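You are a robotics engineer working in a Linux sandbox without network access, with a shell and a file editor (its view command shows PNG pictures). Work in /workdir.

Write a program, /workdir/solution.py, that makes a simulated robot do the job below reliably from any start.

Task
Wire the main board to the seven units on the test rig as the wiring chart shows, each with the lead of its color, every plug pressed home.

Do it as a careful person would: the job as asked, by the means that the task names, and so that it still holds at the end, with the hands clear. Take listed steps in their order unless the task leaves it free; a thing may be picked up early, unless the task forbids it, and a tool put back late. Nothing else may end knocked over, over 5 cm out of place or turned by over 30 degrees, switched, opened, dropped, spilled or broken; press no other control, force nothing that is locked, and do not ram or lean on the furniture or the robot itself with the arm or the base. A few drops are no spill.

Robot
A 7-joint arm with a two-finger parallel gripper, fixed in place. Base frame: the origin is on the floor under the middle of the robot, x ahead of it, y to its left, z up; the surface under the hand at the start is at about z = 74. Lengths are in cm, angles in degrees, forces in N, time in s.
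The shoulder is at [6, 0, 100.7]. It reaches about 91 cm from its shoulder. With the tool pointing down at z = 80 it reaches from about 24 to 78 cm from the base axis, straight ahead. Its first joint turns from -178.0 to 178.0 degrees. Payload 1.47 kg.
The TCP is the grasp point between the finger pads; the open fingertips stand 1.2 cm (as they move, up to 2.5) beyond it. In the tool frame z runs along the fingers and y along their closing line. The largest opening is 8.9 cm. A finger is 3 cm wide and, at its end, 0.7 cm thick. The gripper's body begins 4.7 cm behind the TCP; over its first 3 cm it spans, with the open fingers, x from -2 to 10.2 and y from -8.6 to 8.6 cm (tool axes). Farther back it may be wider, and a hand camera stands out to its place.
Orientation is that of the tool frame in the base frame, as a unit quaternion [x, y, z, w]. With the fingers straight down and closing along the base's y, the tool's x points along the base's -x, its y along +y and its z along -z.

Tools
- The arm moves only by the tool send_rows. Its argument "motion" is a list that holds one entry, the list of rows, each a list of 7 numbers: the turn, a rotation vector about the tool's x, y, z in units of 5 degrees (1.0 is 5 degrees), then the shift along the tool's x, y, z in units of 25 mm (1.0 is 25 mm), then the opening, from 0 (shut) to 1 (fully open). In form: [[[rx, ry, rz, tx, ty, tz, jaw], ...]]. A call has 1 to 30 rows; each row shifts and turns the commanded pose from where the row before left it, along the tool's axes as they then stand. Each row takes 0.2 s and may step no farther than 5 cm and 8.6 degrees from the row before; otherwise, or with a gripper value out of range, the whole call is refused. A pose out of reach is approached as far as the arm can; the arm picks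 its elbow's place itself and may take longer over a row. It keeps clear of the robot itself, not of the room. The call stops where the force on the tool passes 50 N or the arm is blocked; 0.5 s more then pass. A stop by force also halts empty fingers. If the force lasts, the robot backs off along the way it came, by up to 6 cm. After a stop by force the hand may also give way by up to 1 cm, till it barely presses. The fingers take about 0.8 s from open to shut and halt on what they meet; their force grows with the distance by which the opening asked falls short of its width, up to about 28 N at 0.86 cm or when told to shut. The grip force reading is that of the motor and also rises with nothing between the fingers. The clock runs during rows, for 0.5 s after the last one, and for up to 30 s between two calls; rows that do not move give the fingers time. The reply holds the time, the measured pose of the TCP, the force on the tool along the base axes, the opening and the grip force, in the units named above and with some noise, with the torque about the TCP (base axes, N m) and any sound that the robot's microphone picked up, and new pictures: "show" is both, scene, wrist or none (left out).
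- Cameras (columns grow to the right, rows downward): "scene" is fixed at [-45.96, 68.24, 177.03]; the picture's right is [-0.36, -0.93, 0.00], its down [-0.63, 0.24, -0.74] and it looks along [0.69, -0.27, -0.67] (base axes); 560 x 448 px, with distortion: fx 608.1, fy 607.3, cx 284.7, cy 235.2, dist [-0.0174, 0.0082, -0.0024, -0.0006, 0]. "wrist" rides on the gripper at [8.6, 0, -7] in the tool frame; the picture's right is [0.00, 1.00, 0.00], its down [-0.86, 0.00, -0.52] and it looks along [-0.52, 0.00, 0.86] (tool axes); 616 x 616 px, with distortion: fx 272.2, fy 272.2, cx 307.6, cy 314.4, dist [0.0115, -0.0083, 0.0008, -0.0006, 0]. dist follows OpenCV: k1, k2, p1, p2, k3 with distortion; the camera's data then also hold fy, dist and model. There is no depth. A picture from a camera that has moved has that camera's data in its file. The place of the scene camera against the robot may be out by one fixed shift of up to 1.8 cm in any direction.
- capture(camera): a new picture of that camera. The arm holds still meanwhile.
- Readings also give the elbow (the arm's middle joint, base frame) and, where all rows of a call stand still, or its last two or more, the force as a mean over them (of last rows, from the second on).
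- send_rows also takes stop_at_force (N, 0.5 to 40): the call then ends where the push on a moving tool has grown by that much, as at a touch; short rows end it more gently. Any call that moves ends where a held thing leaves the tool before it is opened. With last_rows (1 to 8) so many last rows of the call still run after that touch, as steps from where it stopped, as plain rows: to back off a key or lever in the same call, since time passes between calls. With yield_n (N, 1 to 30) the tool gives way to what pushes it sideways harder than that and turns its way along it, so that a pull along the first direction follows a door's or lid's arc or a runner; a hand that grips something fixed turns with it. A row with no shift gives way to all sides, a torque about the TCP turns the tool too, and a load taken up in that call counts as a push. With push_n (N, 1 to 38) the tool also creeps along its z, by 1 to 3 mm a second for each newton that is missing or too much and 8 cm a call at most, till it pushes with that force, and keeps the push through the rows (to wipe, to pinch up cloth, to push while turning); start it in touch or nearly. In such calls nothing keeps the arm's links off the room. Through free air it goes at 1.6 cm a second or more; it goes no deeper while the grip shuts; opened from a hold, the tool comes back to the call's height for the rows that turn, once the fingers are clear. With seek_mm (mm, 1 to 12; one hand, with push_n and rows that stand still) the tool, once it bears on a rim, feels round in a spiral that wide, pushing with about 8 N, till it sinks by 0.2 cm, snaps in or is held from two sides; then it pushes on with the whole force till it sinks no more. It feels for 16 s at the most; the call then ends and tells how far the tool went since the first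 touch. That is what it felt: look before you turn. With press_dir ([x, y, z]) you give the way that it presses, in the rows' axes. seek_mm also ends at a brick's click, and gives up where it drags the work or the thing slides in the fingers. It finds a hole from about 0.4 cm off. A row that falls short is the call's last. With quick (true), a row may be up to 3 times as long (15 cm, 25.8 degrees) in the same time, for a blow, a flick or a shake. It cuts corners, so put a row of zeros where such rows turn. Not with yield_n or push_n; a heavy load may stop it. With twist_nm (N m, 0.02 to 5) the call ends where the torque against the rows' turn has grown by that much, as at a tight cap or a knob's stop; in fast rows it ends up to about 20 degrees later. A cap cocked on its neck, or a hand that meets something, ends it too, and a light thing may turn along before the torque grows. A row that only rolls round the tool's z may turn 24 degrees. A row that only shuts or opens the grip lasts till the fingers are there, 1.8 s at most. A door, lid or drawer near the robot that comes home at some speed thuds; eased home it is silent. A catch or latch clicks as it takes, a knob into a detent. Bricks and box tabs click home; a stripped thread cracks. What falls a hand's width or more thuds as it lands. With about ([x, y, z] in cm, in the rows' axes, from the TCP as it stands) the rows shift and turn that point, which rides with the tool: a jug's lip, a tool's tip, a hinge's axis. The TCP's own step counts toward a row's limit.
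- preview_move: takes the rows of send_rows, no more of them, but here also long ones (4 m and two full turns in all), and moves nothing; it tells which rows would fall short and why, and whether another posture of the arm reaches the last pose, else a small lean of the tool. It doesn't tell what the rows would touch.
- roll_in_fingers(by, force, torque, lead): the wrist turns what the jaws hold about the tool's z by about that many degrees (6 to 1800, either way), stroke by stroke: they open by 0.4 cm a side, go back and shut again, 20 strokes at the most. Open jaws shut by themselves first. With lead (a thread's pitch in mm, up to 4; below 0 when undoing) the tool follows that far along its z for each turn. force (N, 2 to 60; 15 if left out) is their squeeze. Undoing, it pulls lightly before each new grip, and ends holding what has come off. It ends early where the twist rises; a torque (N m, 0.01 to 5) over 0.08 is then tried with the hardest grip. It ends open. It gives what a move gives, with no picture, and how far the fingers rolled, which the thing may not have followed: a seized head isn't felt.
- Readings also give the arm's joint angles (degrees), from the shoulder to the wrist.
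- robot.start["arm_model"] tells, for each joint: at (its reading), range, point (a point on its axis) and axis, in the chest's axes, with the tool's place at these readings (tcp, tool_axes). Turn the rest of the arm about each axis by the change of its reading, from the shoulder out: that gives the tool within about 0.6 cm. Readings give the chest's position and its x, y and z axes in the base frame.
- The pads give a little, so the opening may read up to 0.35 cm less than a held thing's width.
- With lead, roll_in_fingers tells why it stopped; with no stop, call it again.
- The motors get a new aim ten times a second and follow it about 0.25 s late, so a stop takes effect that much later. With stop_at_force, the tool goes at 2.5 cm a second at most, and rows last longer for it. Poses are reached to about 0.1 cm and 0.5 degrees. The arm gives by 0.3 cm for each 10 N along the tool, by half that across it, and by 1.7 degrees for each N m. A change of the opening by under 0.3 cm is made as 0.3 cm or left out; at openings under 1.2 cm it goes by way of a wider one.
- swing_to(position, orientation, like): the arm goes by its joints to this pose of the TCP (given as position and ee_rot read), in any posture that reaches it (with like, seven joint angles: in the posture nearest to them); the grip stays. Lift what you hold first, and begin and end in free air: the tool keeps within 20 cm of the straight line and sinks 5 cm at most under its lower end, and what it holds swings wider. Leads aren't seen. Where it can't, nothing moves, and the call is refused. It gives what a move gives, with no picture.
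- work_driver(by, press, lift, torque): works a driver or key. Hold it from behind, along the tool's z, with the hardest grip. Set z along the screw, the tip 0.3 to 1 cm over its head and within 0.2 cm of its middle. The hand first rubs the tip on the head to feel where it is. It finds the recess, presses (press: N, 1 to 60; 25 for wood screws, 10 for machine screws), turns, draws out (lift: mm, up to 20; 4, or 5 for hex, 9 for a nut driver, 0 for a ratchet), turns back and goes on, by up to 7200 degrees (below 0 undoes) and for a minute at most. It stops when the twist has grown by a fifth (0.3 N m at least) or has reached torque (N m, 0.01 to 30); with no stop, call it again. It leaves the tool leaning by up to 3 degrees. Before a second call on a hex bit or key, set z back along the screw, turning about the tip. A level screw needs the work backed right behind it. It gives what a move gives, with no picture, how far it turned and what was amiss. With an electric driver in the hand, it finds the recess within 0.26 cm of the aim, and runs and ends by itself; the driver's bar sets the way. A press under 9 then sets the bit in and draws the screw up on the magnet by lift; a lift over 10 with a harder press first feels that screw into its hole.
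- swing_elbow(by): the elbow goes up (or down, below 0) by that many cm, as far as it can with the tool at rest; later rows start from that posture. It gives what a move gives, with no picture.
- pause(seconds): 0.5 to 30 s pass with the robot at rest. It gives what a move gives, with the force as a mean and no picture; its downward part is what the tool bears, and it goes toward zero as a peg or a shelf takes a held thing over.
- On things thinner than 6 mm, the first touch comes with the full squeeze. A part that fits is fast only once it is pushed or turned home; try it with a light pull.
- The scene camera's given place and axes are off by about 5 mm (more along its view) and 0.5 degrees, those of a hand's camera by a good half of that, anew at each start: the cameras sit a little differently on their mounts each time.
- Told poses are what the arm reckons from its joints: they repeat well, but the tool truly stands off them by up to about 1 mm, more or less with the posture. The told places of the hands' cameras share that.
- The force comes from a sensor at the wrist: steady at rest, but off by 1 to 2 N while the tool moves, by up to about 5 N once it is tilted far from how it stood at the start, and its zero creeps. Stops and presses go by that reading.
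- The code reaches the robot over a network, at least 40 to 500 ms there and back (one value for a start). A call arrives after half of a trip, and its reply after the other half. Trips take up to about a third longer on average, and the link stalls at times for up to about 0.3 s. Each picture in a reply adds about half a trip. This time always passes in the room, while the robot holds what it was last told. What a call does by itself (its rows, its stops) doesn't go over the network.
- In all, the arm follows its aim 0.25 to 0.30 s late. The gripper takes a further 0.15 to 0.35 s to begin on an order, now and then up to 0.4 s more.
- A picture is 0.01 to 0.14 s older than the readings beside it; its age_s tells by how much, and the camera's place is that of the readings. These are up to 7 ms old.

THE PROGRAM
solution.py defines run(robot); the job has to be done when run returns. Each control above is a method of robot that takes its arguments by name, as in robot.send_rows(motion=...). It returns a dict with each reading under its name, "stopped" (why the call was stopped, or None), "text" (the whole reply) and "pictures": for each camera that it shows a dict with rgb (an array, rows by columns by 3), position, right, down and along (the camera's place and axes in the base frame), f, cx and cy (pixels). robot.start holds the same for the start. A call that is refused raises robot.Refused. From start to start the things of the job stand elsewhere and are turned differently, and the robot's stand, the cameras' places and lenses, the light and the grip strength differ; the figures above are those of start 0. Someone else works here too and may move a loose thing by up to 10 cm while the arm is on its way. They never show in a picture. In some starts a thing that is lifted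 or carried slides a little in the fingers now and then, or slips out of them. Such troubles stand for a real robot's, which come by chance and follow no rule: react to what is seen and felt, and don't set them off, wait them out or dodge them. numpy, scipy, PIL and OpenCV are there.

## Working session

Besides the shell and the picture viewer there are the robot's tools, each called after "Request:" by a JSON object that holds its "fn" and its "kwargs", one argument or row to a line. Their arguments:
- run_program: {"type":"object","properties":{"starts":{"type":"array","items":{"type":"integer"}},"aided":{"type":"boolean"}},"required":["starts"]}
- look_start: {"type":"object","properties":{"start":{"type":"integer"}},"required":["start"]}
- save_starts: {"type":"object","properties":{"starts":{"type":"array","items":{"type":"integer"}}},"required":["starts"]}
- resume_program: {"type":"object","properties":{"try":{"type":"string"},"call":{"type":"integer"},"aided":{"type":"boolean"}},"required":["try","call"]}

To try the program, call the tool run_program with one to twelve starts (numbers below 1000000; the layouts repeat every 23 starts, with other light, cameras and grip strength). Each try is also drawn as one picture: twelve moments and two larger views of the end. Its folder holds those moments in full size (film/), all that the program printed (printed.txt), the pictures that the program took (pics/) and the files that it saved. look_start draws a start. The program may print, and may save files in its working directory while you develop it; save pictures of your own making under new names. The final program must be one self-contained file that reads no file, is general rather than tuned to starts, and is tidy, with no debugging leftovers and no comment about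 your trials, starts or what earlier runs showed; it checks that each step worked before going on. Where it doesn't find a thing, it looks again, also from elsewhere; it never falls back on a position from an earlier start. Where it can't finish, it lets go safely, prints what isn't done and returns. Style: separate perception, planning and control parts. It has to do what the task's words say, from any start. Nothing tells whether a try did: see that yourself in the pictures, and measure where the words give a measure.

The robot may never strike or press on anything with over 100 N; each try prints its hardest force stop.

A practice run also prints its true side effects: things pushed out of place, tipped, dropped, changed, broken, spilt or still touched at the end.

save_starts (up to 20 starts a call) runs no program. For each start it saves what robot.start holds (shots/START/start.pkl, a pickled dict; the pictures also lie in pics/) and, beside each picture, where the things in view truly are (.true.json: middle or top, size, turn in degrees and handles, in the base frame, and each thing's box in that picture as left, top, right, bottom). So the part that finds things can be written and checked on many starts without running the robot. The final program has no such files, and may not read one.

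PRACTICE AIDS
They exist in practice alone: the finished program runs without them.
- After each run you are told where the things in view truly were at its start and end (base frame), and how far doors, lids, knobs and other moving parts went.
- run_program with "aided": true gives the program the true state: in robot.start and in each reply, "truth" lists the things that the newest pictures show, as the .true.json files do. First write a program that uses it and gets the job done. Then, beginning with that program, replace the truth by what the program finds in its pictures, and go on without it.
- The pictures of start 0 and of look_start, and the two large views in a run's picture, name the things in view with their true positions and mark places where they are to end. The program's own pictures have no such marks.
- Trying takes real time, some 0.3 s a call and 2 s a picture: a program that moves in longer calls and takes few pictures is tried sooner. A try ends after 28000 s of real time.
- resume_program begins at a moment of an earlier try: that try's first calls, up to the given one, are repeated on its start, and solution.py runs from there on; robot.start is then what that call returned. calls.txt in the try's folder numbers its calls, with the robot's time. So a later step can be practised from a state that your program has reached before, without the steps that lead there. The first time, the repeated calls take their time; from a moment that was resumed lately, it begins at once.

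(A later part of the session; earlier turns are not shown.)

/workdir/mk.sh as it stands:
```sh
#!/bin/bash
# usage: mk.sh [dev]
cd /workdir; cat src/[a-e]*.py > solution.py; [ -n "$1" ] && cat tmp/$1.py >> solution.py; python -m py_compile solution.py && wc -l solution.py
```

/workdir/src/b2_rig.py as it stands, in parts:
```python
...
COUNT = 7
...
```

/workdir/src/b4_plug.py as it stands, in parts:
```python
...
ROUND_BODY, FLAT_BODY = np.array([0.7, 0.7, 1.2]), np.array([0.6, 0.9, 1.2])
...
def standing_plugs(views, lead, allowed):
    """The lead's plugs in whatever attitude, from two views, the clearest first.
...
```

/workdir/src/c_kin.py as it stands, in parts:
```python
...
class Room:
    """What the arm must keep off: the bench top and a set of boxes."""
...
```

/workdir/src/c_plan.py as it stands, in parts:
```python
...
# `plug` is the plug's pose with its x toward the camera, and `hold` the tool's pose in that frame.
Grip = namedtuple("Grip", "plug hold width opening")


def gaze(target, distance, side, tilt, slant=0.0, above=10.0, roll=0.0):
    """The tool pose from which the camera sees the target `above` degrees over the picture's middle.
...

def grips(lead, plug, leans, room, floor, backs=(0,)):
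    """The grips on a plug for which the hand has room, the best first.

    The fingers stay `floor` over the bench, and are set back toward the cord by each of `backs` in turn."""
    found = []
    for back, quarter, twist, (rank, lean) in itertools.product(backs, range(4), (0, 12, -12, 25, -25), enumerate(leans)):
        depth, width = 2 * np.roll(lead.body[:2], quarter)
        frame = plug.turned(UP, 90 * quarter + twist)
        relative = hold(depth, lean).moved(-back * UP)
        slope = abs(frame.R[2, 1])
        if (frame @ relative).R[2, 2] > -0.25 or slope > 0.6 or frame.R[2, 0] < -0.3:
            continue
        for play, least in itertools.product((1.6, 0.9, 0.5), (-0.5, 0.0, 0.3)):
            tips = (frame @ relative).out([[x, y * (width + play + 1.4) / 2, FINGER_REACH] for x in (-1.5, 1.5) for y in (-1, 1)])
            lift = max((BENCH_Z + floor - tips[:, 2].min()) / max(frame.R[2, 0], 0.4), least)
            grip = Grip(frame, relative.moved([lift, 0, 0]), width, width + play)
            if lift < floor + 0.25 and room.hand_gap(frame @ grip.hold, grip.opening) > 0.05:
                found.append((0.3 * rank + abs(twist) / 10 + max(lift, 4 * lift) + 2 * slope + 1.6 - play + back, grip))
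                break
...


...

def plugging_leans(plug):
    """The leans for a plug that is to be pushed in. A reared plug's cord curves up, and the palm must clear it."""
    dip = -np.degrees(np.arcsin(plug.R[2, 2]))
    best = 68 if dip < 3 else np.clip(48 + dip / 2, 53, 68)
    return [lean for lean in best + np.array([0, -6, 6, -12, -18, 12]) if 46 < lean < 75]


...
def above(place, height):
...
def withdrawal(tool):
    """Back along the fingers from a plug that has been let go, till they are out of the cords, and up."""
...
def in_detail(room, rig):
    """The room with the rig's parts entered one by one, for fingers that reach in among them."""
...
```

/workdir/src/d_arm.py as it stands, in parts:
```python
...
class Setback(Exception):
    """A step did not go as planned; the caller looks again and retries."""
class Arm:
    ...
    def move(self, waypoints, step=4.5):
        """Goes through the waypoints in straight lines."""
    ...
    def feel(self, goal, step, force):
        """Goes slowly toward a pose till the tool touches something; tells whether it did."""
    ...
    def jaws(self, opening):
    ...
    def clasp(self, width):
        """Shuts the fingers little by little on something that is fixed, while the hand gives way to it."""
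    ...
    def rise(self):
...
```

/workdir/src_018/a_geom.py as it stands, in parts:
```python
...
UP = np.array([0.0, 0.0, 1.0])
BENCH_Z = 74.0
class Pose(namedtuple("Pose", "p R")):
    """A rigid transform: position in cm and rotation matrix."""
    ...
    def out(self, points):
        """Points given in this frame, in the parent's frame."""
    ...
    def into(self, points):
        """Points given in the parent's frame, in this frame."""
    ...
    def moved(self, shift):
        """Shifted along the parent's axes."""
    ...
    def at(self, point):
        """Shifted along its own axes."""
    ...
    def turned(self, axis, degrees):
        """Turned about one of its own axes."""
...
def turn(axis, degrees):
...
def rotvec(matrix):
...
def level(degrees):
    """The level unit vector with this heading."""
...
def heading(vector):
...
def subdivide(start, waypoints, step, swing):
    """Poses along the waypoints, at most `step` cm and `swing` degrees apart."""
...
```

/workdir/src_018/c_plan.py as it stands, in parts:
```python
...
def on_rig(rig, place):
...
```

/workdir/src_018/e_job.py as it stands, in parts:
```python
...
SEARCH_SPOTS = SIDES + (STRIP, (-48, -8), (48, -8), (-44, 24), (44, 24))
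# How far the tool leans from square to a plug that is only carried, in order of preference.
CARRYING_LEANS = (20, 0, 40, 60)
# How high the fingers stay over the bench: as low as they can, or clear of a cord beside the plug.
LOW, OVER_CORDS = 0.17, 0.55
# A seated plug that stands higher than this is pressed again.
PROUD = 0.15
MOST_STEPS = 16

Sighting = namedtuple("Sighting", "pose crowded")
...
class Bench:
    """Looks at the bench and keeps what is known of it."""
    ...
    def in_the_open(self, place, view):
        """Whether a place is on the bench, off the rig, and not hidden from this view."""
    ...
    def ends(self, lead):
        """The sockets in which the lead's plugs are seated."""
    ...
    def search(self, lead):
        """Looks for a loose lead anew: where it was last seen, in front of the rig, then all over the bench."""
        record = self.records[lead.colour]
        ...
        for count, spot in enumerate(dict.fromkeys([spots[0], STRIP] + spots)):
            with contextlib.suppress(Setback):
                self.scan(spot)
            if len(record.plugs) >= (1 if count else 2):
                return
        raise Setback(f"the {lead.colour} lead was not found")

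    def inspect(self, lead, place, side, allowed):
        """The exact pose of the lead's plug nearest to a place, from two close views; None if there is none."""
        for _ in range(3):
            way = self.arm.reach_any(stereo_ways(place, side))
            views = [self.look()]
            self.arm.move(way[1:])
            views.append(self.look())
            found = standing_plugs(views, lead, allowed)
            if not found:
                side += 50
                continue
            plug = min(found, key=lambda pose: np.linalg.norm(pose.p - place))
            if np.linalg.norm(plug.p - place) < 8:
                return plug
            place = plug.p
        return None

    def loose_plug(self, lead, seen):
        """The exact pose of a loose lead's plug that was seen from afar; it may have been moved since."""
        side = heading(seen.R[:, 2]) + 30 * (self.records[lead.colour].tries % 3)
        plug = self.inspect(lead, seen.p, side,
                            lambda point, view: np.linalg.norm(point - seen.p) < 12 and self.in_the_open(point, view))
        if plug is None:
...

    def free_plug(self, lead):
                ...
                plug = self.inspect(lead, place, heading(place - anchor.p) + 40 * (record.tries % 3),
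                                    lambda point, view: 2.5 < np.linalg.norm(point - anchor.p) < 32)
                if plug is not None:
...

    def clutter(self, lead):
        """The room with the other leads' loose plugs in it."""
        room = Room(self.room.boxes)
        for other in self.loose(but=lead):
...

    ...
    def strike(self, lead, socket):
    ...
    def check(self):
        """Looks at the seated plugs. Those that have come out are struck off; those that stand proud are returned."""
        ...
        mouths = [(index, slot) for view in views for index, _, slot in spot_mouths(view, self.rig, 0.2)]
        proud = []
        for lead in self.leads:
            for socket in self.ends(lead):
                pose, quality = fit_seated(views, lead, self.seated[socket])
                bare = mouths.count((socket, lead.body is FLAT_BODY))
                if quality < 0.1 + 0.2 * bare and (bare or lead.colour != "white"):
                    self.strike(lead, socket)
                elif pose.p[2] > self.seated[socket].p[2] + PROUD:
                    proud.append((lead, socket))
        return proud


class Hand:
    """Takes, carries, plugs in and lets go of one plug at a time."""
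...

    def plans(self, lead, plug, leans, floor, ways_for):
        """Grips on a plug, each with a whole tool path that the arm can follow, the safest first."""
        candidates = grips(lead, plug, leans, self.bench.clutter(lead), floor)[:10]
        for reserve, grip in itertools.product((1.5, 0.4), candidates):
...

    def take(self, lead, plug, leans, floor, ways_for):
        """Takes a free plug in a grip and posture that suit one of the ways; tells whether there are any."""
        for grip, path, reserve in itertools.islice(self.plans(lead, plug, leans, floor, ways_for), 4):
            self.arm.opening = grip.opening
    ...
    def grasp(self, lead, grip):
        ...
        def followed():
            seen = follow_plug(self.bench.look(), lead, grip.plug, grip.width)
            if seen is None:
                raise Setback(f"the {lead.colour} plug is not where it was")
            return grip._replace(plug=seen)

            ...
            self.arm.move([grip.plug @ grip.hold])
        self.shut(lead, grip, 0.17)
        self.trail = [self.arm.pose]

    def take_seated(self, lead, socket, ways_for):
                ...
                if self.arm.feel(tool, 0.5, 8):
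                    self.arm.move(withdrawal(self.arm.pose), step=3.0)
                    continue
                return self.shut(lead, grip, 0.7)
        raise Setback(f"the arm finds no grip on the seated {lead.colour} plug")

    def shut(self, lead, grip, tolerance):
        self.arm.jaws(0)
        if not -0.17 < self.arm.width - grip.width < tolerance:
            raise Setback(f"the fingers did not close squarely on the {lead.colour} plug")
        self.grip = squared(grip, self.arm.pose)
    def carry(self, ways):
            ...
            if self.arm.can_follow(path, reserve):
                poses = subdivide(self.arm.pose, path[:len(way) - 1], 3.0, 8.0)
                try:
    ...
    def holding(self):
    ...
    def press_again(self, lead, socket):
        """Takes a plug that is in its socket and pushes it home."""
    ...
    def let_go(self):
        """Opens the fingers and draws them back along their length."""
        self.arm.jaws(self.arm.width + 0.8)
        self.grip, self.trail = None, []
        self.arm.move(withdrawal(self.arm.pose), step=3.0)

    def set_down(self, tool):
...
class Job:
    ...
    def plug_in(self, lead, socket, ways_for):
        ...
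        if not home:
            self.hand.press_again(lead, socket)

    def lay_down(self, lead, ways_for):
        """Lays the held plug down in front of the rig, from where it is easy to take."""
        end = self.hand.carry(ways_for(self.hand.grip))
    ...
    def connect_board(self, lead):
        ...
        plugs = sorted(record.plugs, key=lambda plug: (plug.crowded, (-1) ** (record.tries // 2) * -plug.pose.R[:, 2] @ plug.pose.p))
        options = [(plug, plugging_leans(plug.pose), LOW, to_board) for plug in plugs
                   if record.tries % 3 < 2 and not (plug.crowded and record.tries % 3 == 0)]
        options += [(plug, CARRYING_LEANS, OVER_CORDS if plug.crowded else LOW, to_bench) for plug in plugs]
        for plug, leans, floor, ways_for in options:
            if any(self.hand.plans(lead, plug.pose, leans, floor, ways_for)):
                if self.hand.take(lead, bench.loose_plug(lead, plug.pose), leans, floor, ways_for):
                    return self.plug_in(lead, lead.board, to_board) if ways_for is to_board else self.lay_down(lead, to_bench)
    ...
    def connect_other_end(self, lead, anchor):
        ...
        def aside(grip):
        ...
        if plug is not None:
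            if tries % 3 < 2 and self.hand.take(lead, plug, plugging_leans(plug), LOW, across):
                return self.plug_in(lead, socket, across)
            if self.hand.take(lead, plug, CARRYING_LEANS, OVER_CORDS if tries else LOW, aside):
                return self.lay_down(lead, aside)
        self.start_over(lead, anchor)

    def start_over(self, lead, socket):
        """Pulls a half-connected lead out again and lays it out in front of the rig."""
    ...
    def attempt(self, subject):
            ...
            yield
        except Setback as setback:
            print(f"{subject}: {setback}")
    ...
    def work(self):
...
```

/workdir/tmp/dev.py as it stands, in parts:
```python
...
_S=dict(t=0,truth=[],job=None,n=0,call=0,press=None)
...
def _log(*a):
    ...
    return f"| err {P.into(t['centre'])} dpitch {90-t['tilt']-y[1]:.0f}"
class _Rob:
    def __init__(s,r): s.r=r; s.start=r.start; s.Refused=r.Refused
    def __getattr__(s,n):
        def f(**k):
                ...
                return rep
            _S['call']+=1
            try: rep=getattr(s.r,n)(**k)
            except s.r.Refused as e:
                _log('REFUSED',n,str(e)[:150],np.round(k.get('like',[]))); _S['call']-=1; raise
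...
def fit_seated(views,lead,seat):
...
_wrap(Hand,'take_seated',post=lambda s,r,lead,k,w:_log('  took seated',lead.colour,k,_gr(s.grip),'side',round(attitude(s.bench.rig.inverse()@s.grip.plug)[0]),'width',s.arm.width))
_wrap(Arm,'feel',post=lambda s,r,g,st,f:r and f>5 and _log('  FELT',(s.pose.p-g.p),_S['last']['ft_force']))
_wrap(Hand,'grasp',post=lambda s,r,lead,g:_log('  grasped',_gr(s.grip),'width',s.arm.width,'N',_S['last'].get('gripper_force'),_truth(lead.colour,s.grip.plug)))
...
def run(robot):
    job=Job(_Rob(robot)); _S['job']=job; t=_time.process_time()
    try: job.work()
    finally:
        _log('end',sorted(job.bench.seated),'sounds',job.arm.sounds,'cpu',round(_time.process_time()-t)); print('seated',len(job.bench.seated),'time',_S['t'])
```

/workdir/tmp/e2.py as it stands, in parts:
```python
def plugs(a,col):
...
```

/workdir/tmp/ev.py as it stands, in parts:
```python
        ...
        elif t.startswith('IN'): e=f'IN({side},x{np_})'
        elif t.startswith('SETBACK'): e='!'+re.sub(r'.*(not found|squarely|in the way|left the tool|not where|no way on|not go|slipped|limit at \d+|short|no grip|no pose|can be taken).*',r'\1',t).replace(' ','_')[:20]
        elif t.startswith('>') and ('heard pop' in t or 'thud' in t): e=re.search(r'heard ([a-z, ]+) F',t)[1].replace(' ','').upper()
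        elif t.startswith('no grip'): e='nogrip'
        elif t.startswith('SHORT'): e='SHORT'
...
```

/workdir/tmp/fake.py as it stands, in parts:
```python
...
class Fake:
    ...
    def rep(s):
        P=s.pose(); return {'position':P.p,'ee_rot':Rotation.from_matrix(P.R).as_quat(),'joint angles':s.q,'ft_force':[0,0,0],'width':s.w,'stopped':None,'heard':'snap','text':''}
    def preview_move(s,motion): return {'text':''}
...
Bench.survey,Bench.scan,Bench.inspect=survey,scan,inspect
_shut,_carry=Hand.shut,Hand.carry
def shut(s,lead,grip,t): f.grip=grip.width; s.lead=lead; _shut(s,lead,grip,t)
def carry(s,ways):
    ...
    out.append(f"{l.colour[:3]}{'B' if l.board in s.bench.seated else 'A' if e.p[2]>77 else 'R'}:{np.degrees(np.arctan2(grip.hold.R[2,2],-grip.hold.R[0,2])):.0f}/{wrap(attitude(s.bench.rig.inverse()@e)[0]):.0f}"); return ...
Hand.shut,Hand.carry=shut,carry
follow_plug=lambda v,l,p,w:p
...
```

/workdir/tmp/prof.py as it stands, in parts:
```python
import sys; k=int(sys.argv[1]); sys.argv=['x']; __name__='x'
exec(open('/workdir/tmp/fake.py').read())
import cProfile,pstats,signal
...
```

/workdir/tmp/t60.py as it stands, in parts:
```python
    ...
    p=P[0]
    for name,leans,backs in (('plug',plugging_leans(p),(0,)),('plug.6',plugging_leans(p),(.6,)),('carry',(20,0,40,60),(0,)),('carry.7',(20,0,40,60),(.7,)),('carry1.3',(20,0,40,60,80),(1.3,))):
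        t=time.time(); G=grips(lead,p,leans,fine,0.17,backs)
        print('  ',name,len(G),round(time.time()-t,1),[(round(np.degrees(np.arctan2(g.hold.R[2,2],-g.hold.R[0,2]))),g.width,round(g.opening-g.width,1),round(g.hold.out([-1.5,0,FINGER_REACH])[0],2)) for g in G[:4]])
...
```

View /workdir/tmp/a.png

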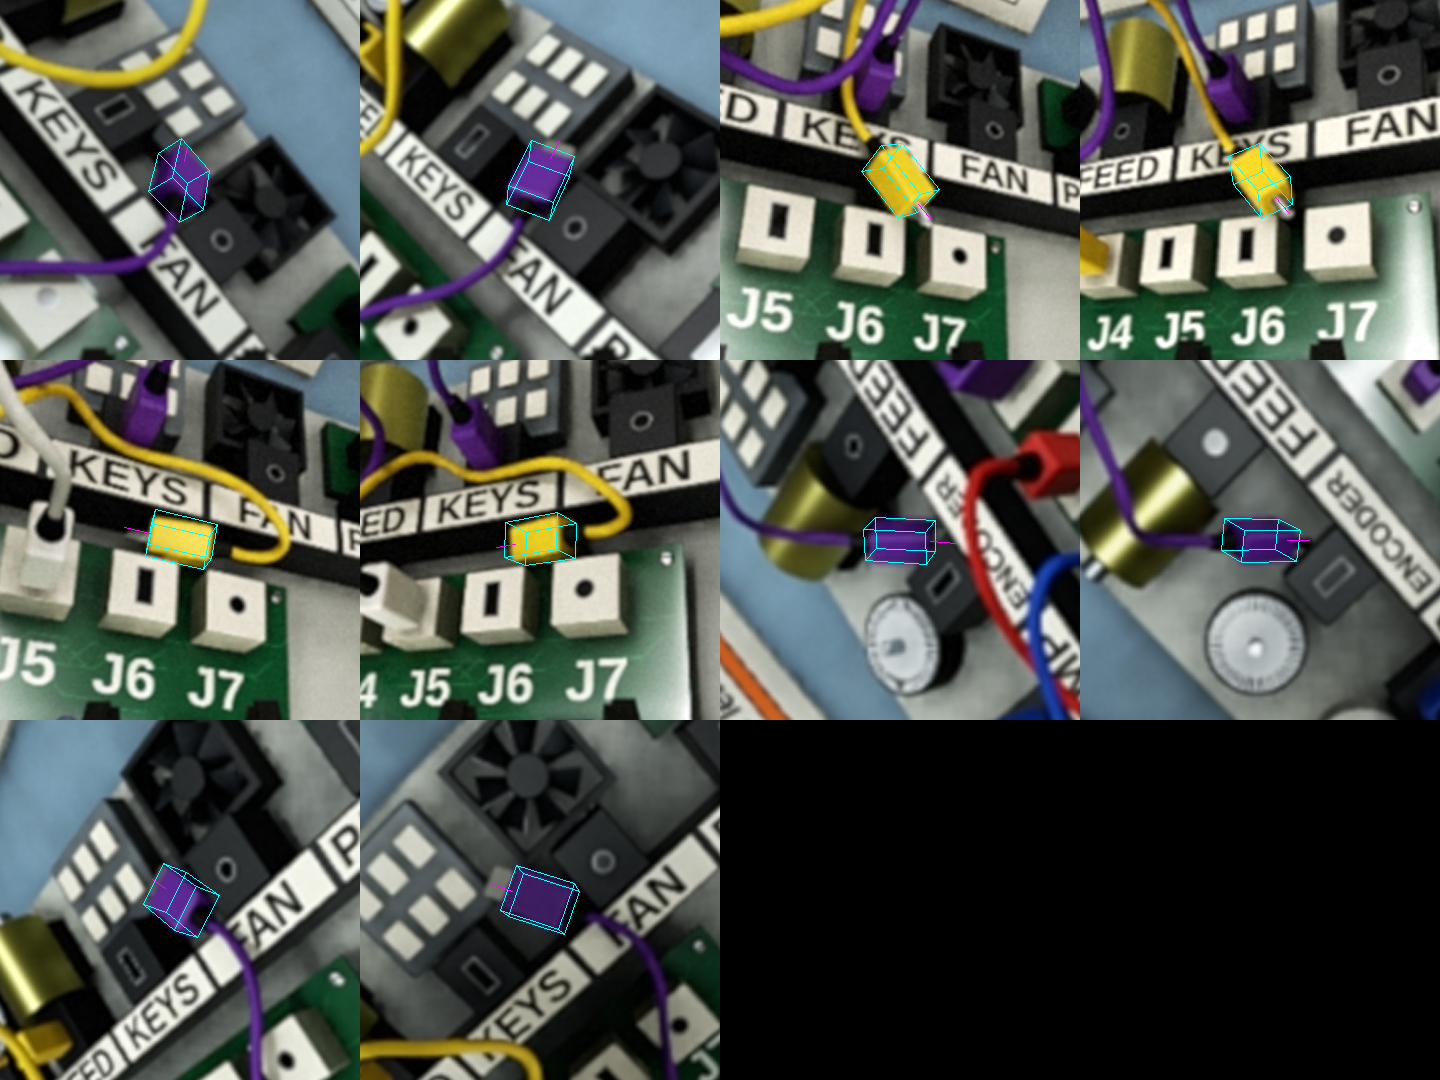

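```bash
cd /workdir && python - <<'E'
def sub(f,a,b):
    s=open(f).read(); assert s.count(a)==1,(f,a,s.count(a)); open(f,'w').write(s.replace(a,b))
f='src/e_job.py'
sub(f,'''# How far the tool leans from square to a plug that is only carried, in order of preference.
CARRYING_LEANS = (20, 0, 40, 60)
''','')
sub(f,'''# A seated plug that stands higher than this is pressed again.
PROUD = 0.15
''','''# A seated plug that stands this much higher than most is pressed again.
PROUD = 0.19
# How a hand that has caught on a cord tries to get free: a heading in the rig's frame to step to, and a roll.
ESCAPES = ((-90, 0), (-90, 35), (0, -35), (180, -35), (180, 0), (-90, 35))
''')
sub(f,'''        """The exact pose of the lead's plug nearest to a place, from two close views; None if there is none."""''',
'''        """The exact pose of the lead's plug near a place, from two close views; None if there is none."""
        def possible(point, view):
            return allowed(point) and (on_rig(self.rig, point) or self.in_the_open(point, view))
''')
sub(f,'''            found = standing_plugs(views, lead, allowed)
            if not found:
                side += 50
                continue
            plug = min(found, key=lambda pose: np.linalg.norm(pose.p - place))
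            if np.linalg.norm(plug.p - place) < 8:
                return plug
            place = plug.p
        return None''','''            found = standing_plugs(views, lead, possible)
            if not found:
                side += 50
            elif np.linalg.norm(found[0].p - place) < 8:
                return found[0]
            else:
                place = found[0].p
        return None''')
sub(f,'''        plug = self.inspect(lead, seen.p, side,
                            lambda point, view: np.linalg.norm(point - seen.p) < 12 and self.in_the_open(point, view))''',
'''        plug = self.inspect(lead, seen.p, side, lambda point: np.linalg.norm(point - seen.p) < 12)''')
sub(f,'lambda point, view: 2.5 < np','lambda point: 2.5 < np')
sub(f,'''            if len(record.plugs) >= (1 if count else 2):
                return
        raise Setback''','''            if len(record.plugs) >= (1 if count else 2):
                return
        for along in (0, -14, 14):
            with contextlib.suppress(Setback):
                plug = self.inspect(lead, self.rig.out([along, 4, 3]), heading(-self.rig.R[:, 1]), lambda point: True)
                if plug is not None:
                    return record.plugs.append(Sighting(plug, False))
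        raise Setback''')
sub(f,'''"""Looks for a loose lead anew: where it was last seen, in front of the rig, then all over the bench."""''',
'''"""Looks for a loose lead anew: where it was last seen, all over the bench, and on the rig."""''')
sub(f,'''        """The room with the other leads' loose plugs in it."""
        room = Room(self.room.boxes)''','''        """The room in detail, with the other leads' loose plugs in it."""
        room = in_detail(self.room, self.rig)''')
sub(f,'''        proud = []
        for lead in self.leads:
            for socket in self.ends(lead):
                pose, quality = fit_seated(views, lead, self.seated[socket])
                bare = mouths.count((socket, lead.body is FLAT_BODY))
                if quality < 0.1 + 0.2 * bare and (bare or lead.colour != "white"):
                    self.strike(lead, socket)
                elif pose.p[2] > self.seated[socket].p[2] + PROUD:
                    proud.append((lead, socket))
        return proud
''','''        heights = []
        for lead in self.leads:
            for socket in self.ends(lead):
                pose, quality = fit_seated(views, lead, self.seated[socket])
                least = 0.0 if lead.colour != "white" else 0.08 if socket >= COUNT else -1.0
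                if quality < least or (socket, lead.body is FLAT_BODY) in mouths:
                    self.strike(lead, socket)
                else:
                    heights.append((pose.p[2] - self.seated[socket].p[2], lead, socket))
        usual = np.median([0] + [height for height, _, _ in heights])
        return [(lead, socket) for height, lead, socket in heights if height > usual + PROUD]
''')
sub(f,'''    def plans(self, lead, plug, leans, floor, ways_for):
        """Grips on a plug, each with a whole tool path that the arm can follow, the safest first."""
        candidates = grips(lead, plug, leans, self.bench.clutter(lead), floor)[:10]''','''    def plans(self, lead, plug, manner, ways_for):
        """Grips on a plug, each with a whole tool path that the arm can follow, the safest first."""
        candidates = grips(lead, plug, manner, self.bench.clutter(lead))[:10]''')
sub(f,'''    def take(self, lead, plug, leans, floor, ways_for):''','''    def take(self, lead, plug, manner, ways_for):''')
sub(f,'self.plans(lead, plug, leans, floor, ways_for), 4)','self.plans(lead, plug, manner, ways_for), 4)')
sub(f,'''            if seen is None:
                raise Setback(f"the {lead.colour} plug is not where it was")
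            return grip._replace(plug=seen)''','''            if on_rig(self.bench.rig, grip.plug.p):
                return grip
            if seen is None:
                raise Setback(f"the {lead.colour} plug is not where it was")
            return grip._replace(plug=seen)''')
sub(f,'''        self.shut(lead, grip, 0.17)
        self.trail''','''        self.arm.jaws(0)
        self.confirm(lead, grip, 0.17)
        self.trail''')
sub(f,'''                    self.arm.move(withdrawal(self.arm.pose), step=3.0)
                    continue
                return self.shut(lead, grip, 0.7)''','''                    self.draw_back()
                    continue
                self.arm.clasp(grip.width)
                return self.confirm(lead, grip, 0.7)''')
sub(f,'''    def shut(self, lead, grip, tolerance):
        self.arm.jaws(0)
''','''    def confirm(self, lead, grip, tolerance):
        """Makes sure that the fingers have shut on the plug as meant."""
''')
sub(f,'poses = subdivide(self.arm.pose, path[:len(way) - 1], 3.0, 8.0)','poses = subdivide(self.arm.pose, path[:len(way) - 1], 2.2, 7.0)')
sub(f,'''        """Opens the fingers and draws them back along their length."""
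        self.arm.jaws(self.arm.width + 0.8)
        self.grip, self.trail = None, []
        self.arm.move(withdrawal(self.arm.pose), step=3.0)
''','''        """Leaves a plug in its socket."""
        self.arm.jaws(self.arm.width + 0.8)
        self.grip, self.trail = None, []
        self.draw_back()

    def draw_back(self):
        """Draws the empty hand out from among the cords. Where it catches on one, it eases off and steps aside."""
        arm = self.arm
        arm.move([arm.pose.at([0, 0, -4])], step=1.5)
        for side, roll in ESCAPES:
            if not any(arm.feel(pose, 0.3, 3.5) for pose in withdrawal(arm.pose)[:1]):
                break
            arm.move([arm.pose.at([0, 0, 0.8])])
            if arm.feel(arm.pose.moved(self.bench.rig.R @ level(side) * 4).turned(UP, roll), 0.3, 3.5):
                arm.move([arm.pose.moved(self.bench.rig.R @ level(side) * -0.8)])
        arm.rise()
''')
sub(f,'''            if not any(arm.feel(pose, 0.3, 3.5) for pose in withdrawal(arm.pose)[:1]):''','''            if not arm.feel(withdrawal(arm.pose)[0], 0.3, 3.5):''')
sub(f,'''        with contextlib.suppress(Setback):
            if self.arm.opening < 0.1:
                self.arm.jaws(max(self.arm.width + 1.0, 2.4))
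            self.grip, self.trail = None, []
            if self.arm.pose.p[2] < BENCH_Z + 10:
                self.arm.move([self.arm.pose.at([0, 0, -1.5]).moved(2 * UP)], step=1.5)
            self.arm.rise()''','''        with contextlib.suppress(Setback):
            if self.holding() and self.arm.pose.p[2] > BENCH_Z + 10:
                self.arm.feel(Pose(above(self.arm.pose.p, 3), self.arm.pose.R), 0.5, 4)
        with contextlib.suppress(Setback):
            if self.arm.opening < self.arm.width:
                self.arm.jaws(max(self.arm.width + 1.0, 2.4))
            self.grip, self.trail = None, []
            if self.arm.pose.p[2] < BENCH_Z + 10:
                self.arm.move([self.arm.pose.moved(1.5 * UP)], step=1.0)
                self.draw_back()
            self.arm.rise()''')
sub(f,'''            self.hand.press_again(lead, socket)

    def lay_down''','''            self.hand.press_again(lead, socket)
            self.bench.check()

    def lay_down''')
sub(f,'''        options = [(plug, plugging_leans(plug.pose), LOW, to_board) for plug in plugs''','''        options = [(plug, to_plug_in(plug.pose), to_board) for plug in plugs''')
sub(f,'''        options += [(plug, CARRYING_LEANS, OVER_CORDS if plug.crowded else LOW, to_bench) for plug in plugs]
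        for plug, leans, floor, ways_for in options:
            if any(self.hand.plans(lead, plug.pose, leans, floor, ways_for)):
                if self.hand.take(lead, bench.loose_plug(lead, plug.pose), leans, floor, ways_for):''','''        options += [(plug, to_carry(plug.crowded), to_bench) for plug in plugs]
        for plug, manner, ways_for in options:
            if any(self.hand.plans(lead, plug.pose, manner, ways_for)):
                if self.hand.take(lead, bench.loose_plug(lead, plug.pose), manner, ways_for):''')
sub(f,'self.hand.take(lead, plug, plugging_leans(plug), LOW, across)','self.hand.take(lead, plug, to_plug_in(plug), across)')
sub(f,'''            if self.hand.take(lead, plug, CARRYING_LEANS, OVER_CORDS if tries else LOW, aside):
                return self.lay_down(lead, aside)
        self.start_over(lead, anchor)''','''            if self.hand.take(lead, plug, to_carry(tries % 2), aside):
                return self.lay_down(lead, aside)
        if tries < 2:
            raise Setback(f"the free {lead.colour} plug cannot be taken")
        self.start_over(lead, anchor)''')
sub(f,'''# How high the fingers stay over the bench: as low as they can, or clear of a cord beside the plug.
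LOW, OVER_CORDS = 0.17, 0.55
''','')
sub(f,'except Setback as setback:','except (Setback, np.linalg.LinAlgError) as setback:')
f='src/c_plan.py'
sub(f,'''def grips(lead, plug, leans, room, floor, backs=(0,)):
    """The grips on a plug for which the hand has room, the best first.

    The fingers stay `floor` over the bench, and are set back toward the cord by each of `backs` in turn."""
    found = []
''','''def grips(lead, plug, manner, room):
    """The grips on a plug for which the hand has room, the best first."""
    (leans, backs, floor), found = manner, []
''')
sub(f,'''Grip = namedtuple("Grip", "plug hold width opening")
''','''Grip = namedtuple("Grip", "plug hold width opening")
# How far the tool may lean from square to a plug and be set back toward its cord; how high it stays over the bench.
Manner = namedtuple("Manner", "leans backs floor")
''')
sub(f,'''def plugging_leans(plug):
    """The leans for a plug that is to be pushed in. A reared plug's cord curves up, and the palm must clear it."""''','''def to_plug_in(plug):
    """How to take a plug that is to be pushed in. A reared plug's cord curves up, and the palm must clear it."""''')
sub(f,'''    return [lean for lean in best + np.array([0, -6, 6, -12, -18, 12]) if 46 < lean < 75]
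''','''    return Manner([lean for lean in best + np.array([0, -6, 6, -12, -18, 12]) if 46 < lean < 75], (0,), 0.17)


def to_carry(over_cords):
    """How to take a plug that is only carried, with the fingers clear of a cord beside it if need be."""
    return Manner((20, 0, 40, 60), (0, 0.7, 1.3), 0.55 if over_cords else 0.17)
''')
# dev
f='tmp/dev.py'
sub(f,"            _S['call']+=1\n","            _S['call']+=1\n            if _S['t']>_CAP: raise _Over()\n")
sub(f,"class _Rob:","_CAP=1900\nclass _Over(BaseException): pass\nclass _Rob:")
sub(f,"    try: job.work()\n","    try: job.work()\n    except _Over: print('time cap')\n")
sub(f,"r and f>5 and _log('  FELT',(s.pose.p-g.p),_S['last']['ft_force']))","r and (f>5 or f==3.5) and _log('  FELT' if f>5 else '  HOOK',_S['job'].bench.rig.into(s.pose.p).round(1),(s.pose.p-g.p),_S['job'].bench.rig.R.T@_S['last']['ft_force']))\n_wrap(Arm,'clasp',pre=lambda s,w:_S.update(p0=s.pose),post=lambda s,r,w:_log('  clasp moved',_S['p0'].into(s.pose.p),np.degrees(rotvec(_S['p0'].R.T@s.pose.R)).round(1),_S['last']['ft_force']))")
f='tmp/fake.py'
sub(f,'''_shut,_carry=Hand.shut,Hand.carry
def shut(s,lead,grip,t): f.grip=grip.width; s.lead=lead; _shut(s,lead,grip,t)''','''_shut,_carry=Hand.confirm,Hand.carry
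def shut(s,lead,grip,t): f.grip=s.arm.width=grip.width; s.lead=lead; _shut(s,lead,grip,t)''')
sub(f,'Hand.shut,Hand.carry=shut,carry','Hand.confirm,Hand.carry=shut,carry')
sub(f,"'ft_force':[0,0,0]","'ft_force':np.zeros(3)")
sub('tmp/ev.py',"        elif t.startswith('no grip')","        elif t.startswith('HOOK'): e='HOOK'\n        elif t.startswith('no grip')")
sub('tmp/ev.py',"can be taken)","can be taken|cannot be taken)")
E
sed -i 's/plugging_leans(p),(0,)/to_plug_in(p).leans,(0,)/; s/plugging_leans(p),(.6,)/to_plug_in(p).leans,(.6,)/; s/grips(lead,p,leans,fine,0.17,backs)/grips(lead,p,Manner(leans,backs,.17),fine)/' tmp/t60.py
(timeout 560 python tmp/fake.py 0 1 2 3 4 5 > tmp/f0.txt 2>&1 &) ; timeout 560 python tmp/fake.py 6 7 8 9 10 11 > tmp/f1.txt 2>&1; sleep 15; cat tmp/f0.txt tmp/f1.txt | cut -c1-420
```

```text
Not sure: a blue plug may not be quite home.
Not sure: a orange plug may not be quite home.
0 seated 14 sim 1258 real 36 swings 82 q4 156 redA:62/-180 redB:56/-60 purA:62/0 purB:54/-90 yelA:56/0 yelB:58/-90 whiA:68/0 whiB:62/-180 greA:68/0 greB:53/-90 bluA:68/-180 bluB:54/-90 oraA:68/0 oraB:68/-60 P9:68/-90 P3:50/-90 P0:50/-90 P1:50/-90 P13:68/-90 P10:68/-90
1 seated 14 sim 1208 real 29 swings 65 q4 160 yelA:68/-180 yelB:59/-90 purA:68/-180 purB:59/0 whiA:62/0 whiB:50/-90 redA:68/-180 redB:62/-90 greA:68/0 greB:70/0 bluA:68/-180 bluB:50/-60 oraA:68/0 oraB:52/-60 P3:50/-90 P0:58/-90 P3:50/-90 P12:68/-90 P5:50/-90 P1:50/-90
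Not sure: a blue plug may not be quite home.
Not sure: a red plug may not be quite home.
Not sure: a green plug may not be quite home.
2 seated 14 sim 1357 real 31 swings 73 q4 161 yelA:50/0 yelB:53/-120 purA:68/-180 purB:62/0 whiA:68/0 whiB:53/-180 redA:62/-180 redB:58/-120 greA:68/0 greB:55/-90 bluA:68/-180 bluB:58/-90 oraA:68/0 oraB:50/-90 P9:68/-90 P6:50/-90 P5:50/-90 P6:50/-90 P13:68/-90 P10:68/-90 P3:50/-90 P2:50/-90 P1:58/-90
3 seated 14 sim 911 real 24 swings 55 q4 155 yelA:68/-180 yelB:56/-90 purA:68/-180 purB:57/-90 whiA:56/0 whiB:54/-90 redA:68/-180 redB:47/-90 greA:68/0 greB:53/-90 bluA:68/-180 bluB:60/-90 oraA:68/0 oraB:61/-90
Not sure: a red plug may not be quite home.
Not sure: a purple plug may not be quite home.
4 seated 14 sim 1281 real 32 swings 68 q4 165 yelR:40/-180 yelA:68/0 yelB:59/-90 purA:68/-180 purB:61/0 whiA:68/0 whiB:56/-90 redA:68/-180 redB:56/-120 greA:68/0 greB:58/-90 bluA:68/-180 bluB:53/-60 oraA:68/0 oraB:53/-90 P13:68/-90 P13:68/-90 P10:68/-90 P1:50/-90 P11:68/-90 P10:68/-90 P5:50/-90
5 seated 14 sim 988 real 30 swings 54 q4 153 yelA:68/0 yelB:56/-90 purA:68/-180 purB:73/0 whiA:56/0 whiB:59/-180 redA:68/-180 redB:53/-90 greA:68/0 greB:20/-63 greB:20/-117 greB:20/-63 greB:66/-180 bluA:68/-180 bluB:58/-90 oraA:68/0 oraB:53/-90
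Not sure: a yellow plug may not be quite home.
Not sure: a green plug may not be quite home.
6 seated 14 sim 1120 real 32 swings 72 q4 155 yelA:68/-180 yelB:53/-90 purA:68/-180 purB:61/-90 whiA:56/0 whiB:54/-180 redA:68/-180 redB:53/-90 greA:68/0 greB:73/0 bluA:68/-180 bluB:62/-120 oraA:56/0 oraB:52/-90 P8:68/-90 P12:68/-90 P6:50/-90
Not sure: a blue plug may not be quite home.
Not sure: a red plug may not be quite home.
Not sure: a red plug may not be quite home.
7 seated 14 sim 1122 real 25 swings 61 q4 160 yelA:68/-180 yelB:53/-90 purA:68/-180 purB:56/-90 whiA:62/0 whiB:55/-180 redA:68/-180 redB:54/-90 greA:68/0 greB:65/-90 bluA:68/-180 bluB:59/-60 oraA:68/0 oraB:53/-90 P12:68/-90 P13:68/-90 P3:50/-90 P4:50/-90
purple lead: the arm finds no way on with the plug
8 seated 14 sim 1002 real 25 swings 56 q4 154 yelA:68/0 yelB:62/-90 purA:68/-180 purB:20/-117 purB:20/-63 purB:62/-90 whiA:56/0 whiB:54/-180 redA:68/-180 redB:55/-90 greR:20/-180 greA:68/0 greB:47/-90 bluA:68/-180 bluB:55/-90 oraA:68/0 oraB:54/-90
9 seated 14 sim 1120 real 27 swings 59 q4 174 yelA:68/-180 yelB:53/-90 purA:68/-180 purB:74/0 whiA:62/0 whiB:54/-90 redA:68/-180 redB:53/-60 greA:68/0 greB:20/-117 greB:56/-90 bluA:68/-180 bluB:51/-120 oraA:68/0 oraB:58/-90 P13:68/-90 P9:68/-90 P6:50/-90 P0:50/-90
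Not sure: a blue plug may not be quite home.
Not sure: a blue plug may not be quite home.
Not sure: a yellow plug may not be quite home.
Not sure: a orange plug may not be quite home.
10 seated 14 sim 1145 real 27 swings 69 q4 164 yelA:68/-180 yelB:53/-90 purA:68/-180 purB:53/-90 whiA:50/0 whiB:58/-180 redA:68/-180 redB:47/-60 greA:68/0 greB:60/-90 bluA:68/-180 bluB:51/-90 oraA:68/0 oraB:54/-60 P3:50/-90 P12:68/-90 P11:68/-90 P4:50/-90
Not sure: a blue plug may not be quite home.
Not sure: a yellow plug may not be quite home.
Not sure: a white plug may not be quite home.
Not sure: a green plug may not be quite home.
11 seated 14 sim 1440 real 35 swings 74 q4 158 yelA:68/0 yelB:63/-90 purA:68/-180 purB:69/0 whiA:68/0 whiB:55/-90 redA:50/-180 redB:47/-90 greA:68/0 greB:20/-117 greB:40/-63 greB:20/-117 greB:67/-180 bluA:68/-180 bluB:53/-90 oraA:68/0 oraB:59/-90 P7:68/-90 P2:50/-90 P0:50/-90 P11:68/-90 P2:50/-90 P8:68/-90 P7:68/-90 P6:50/-90 P4:50/-90
```

```bash
cd /workdir && cat tmp/dev.py > tmp/dev2.py && cat >> tmp/dev2.py <<'E'
_ck=Bench.check
def _ck2(s):
    r=_ck(s)
    if len(s.seated)==14 and not _S.get('forced'):
        _S['forced']=1; rng=np.random.default_rng(int(_S['call'])); _log('FORCED')
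        return [(l,k) for k in rng.choice(14,4,replace=False).tolist() for l in s.leads if k in (l.board,l.unit)]
    return r
Bench.check=_ck2
E
./mk.sh dev2
```

```text
1928 solution.py
```

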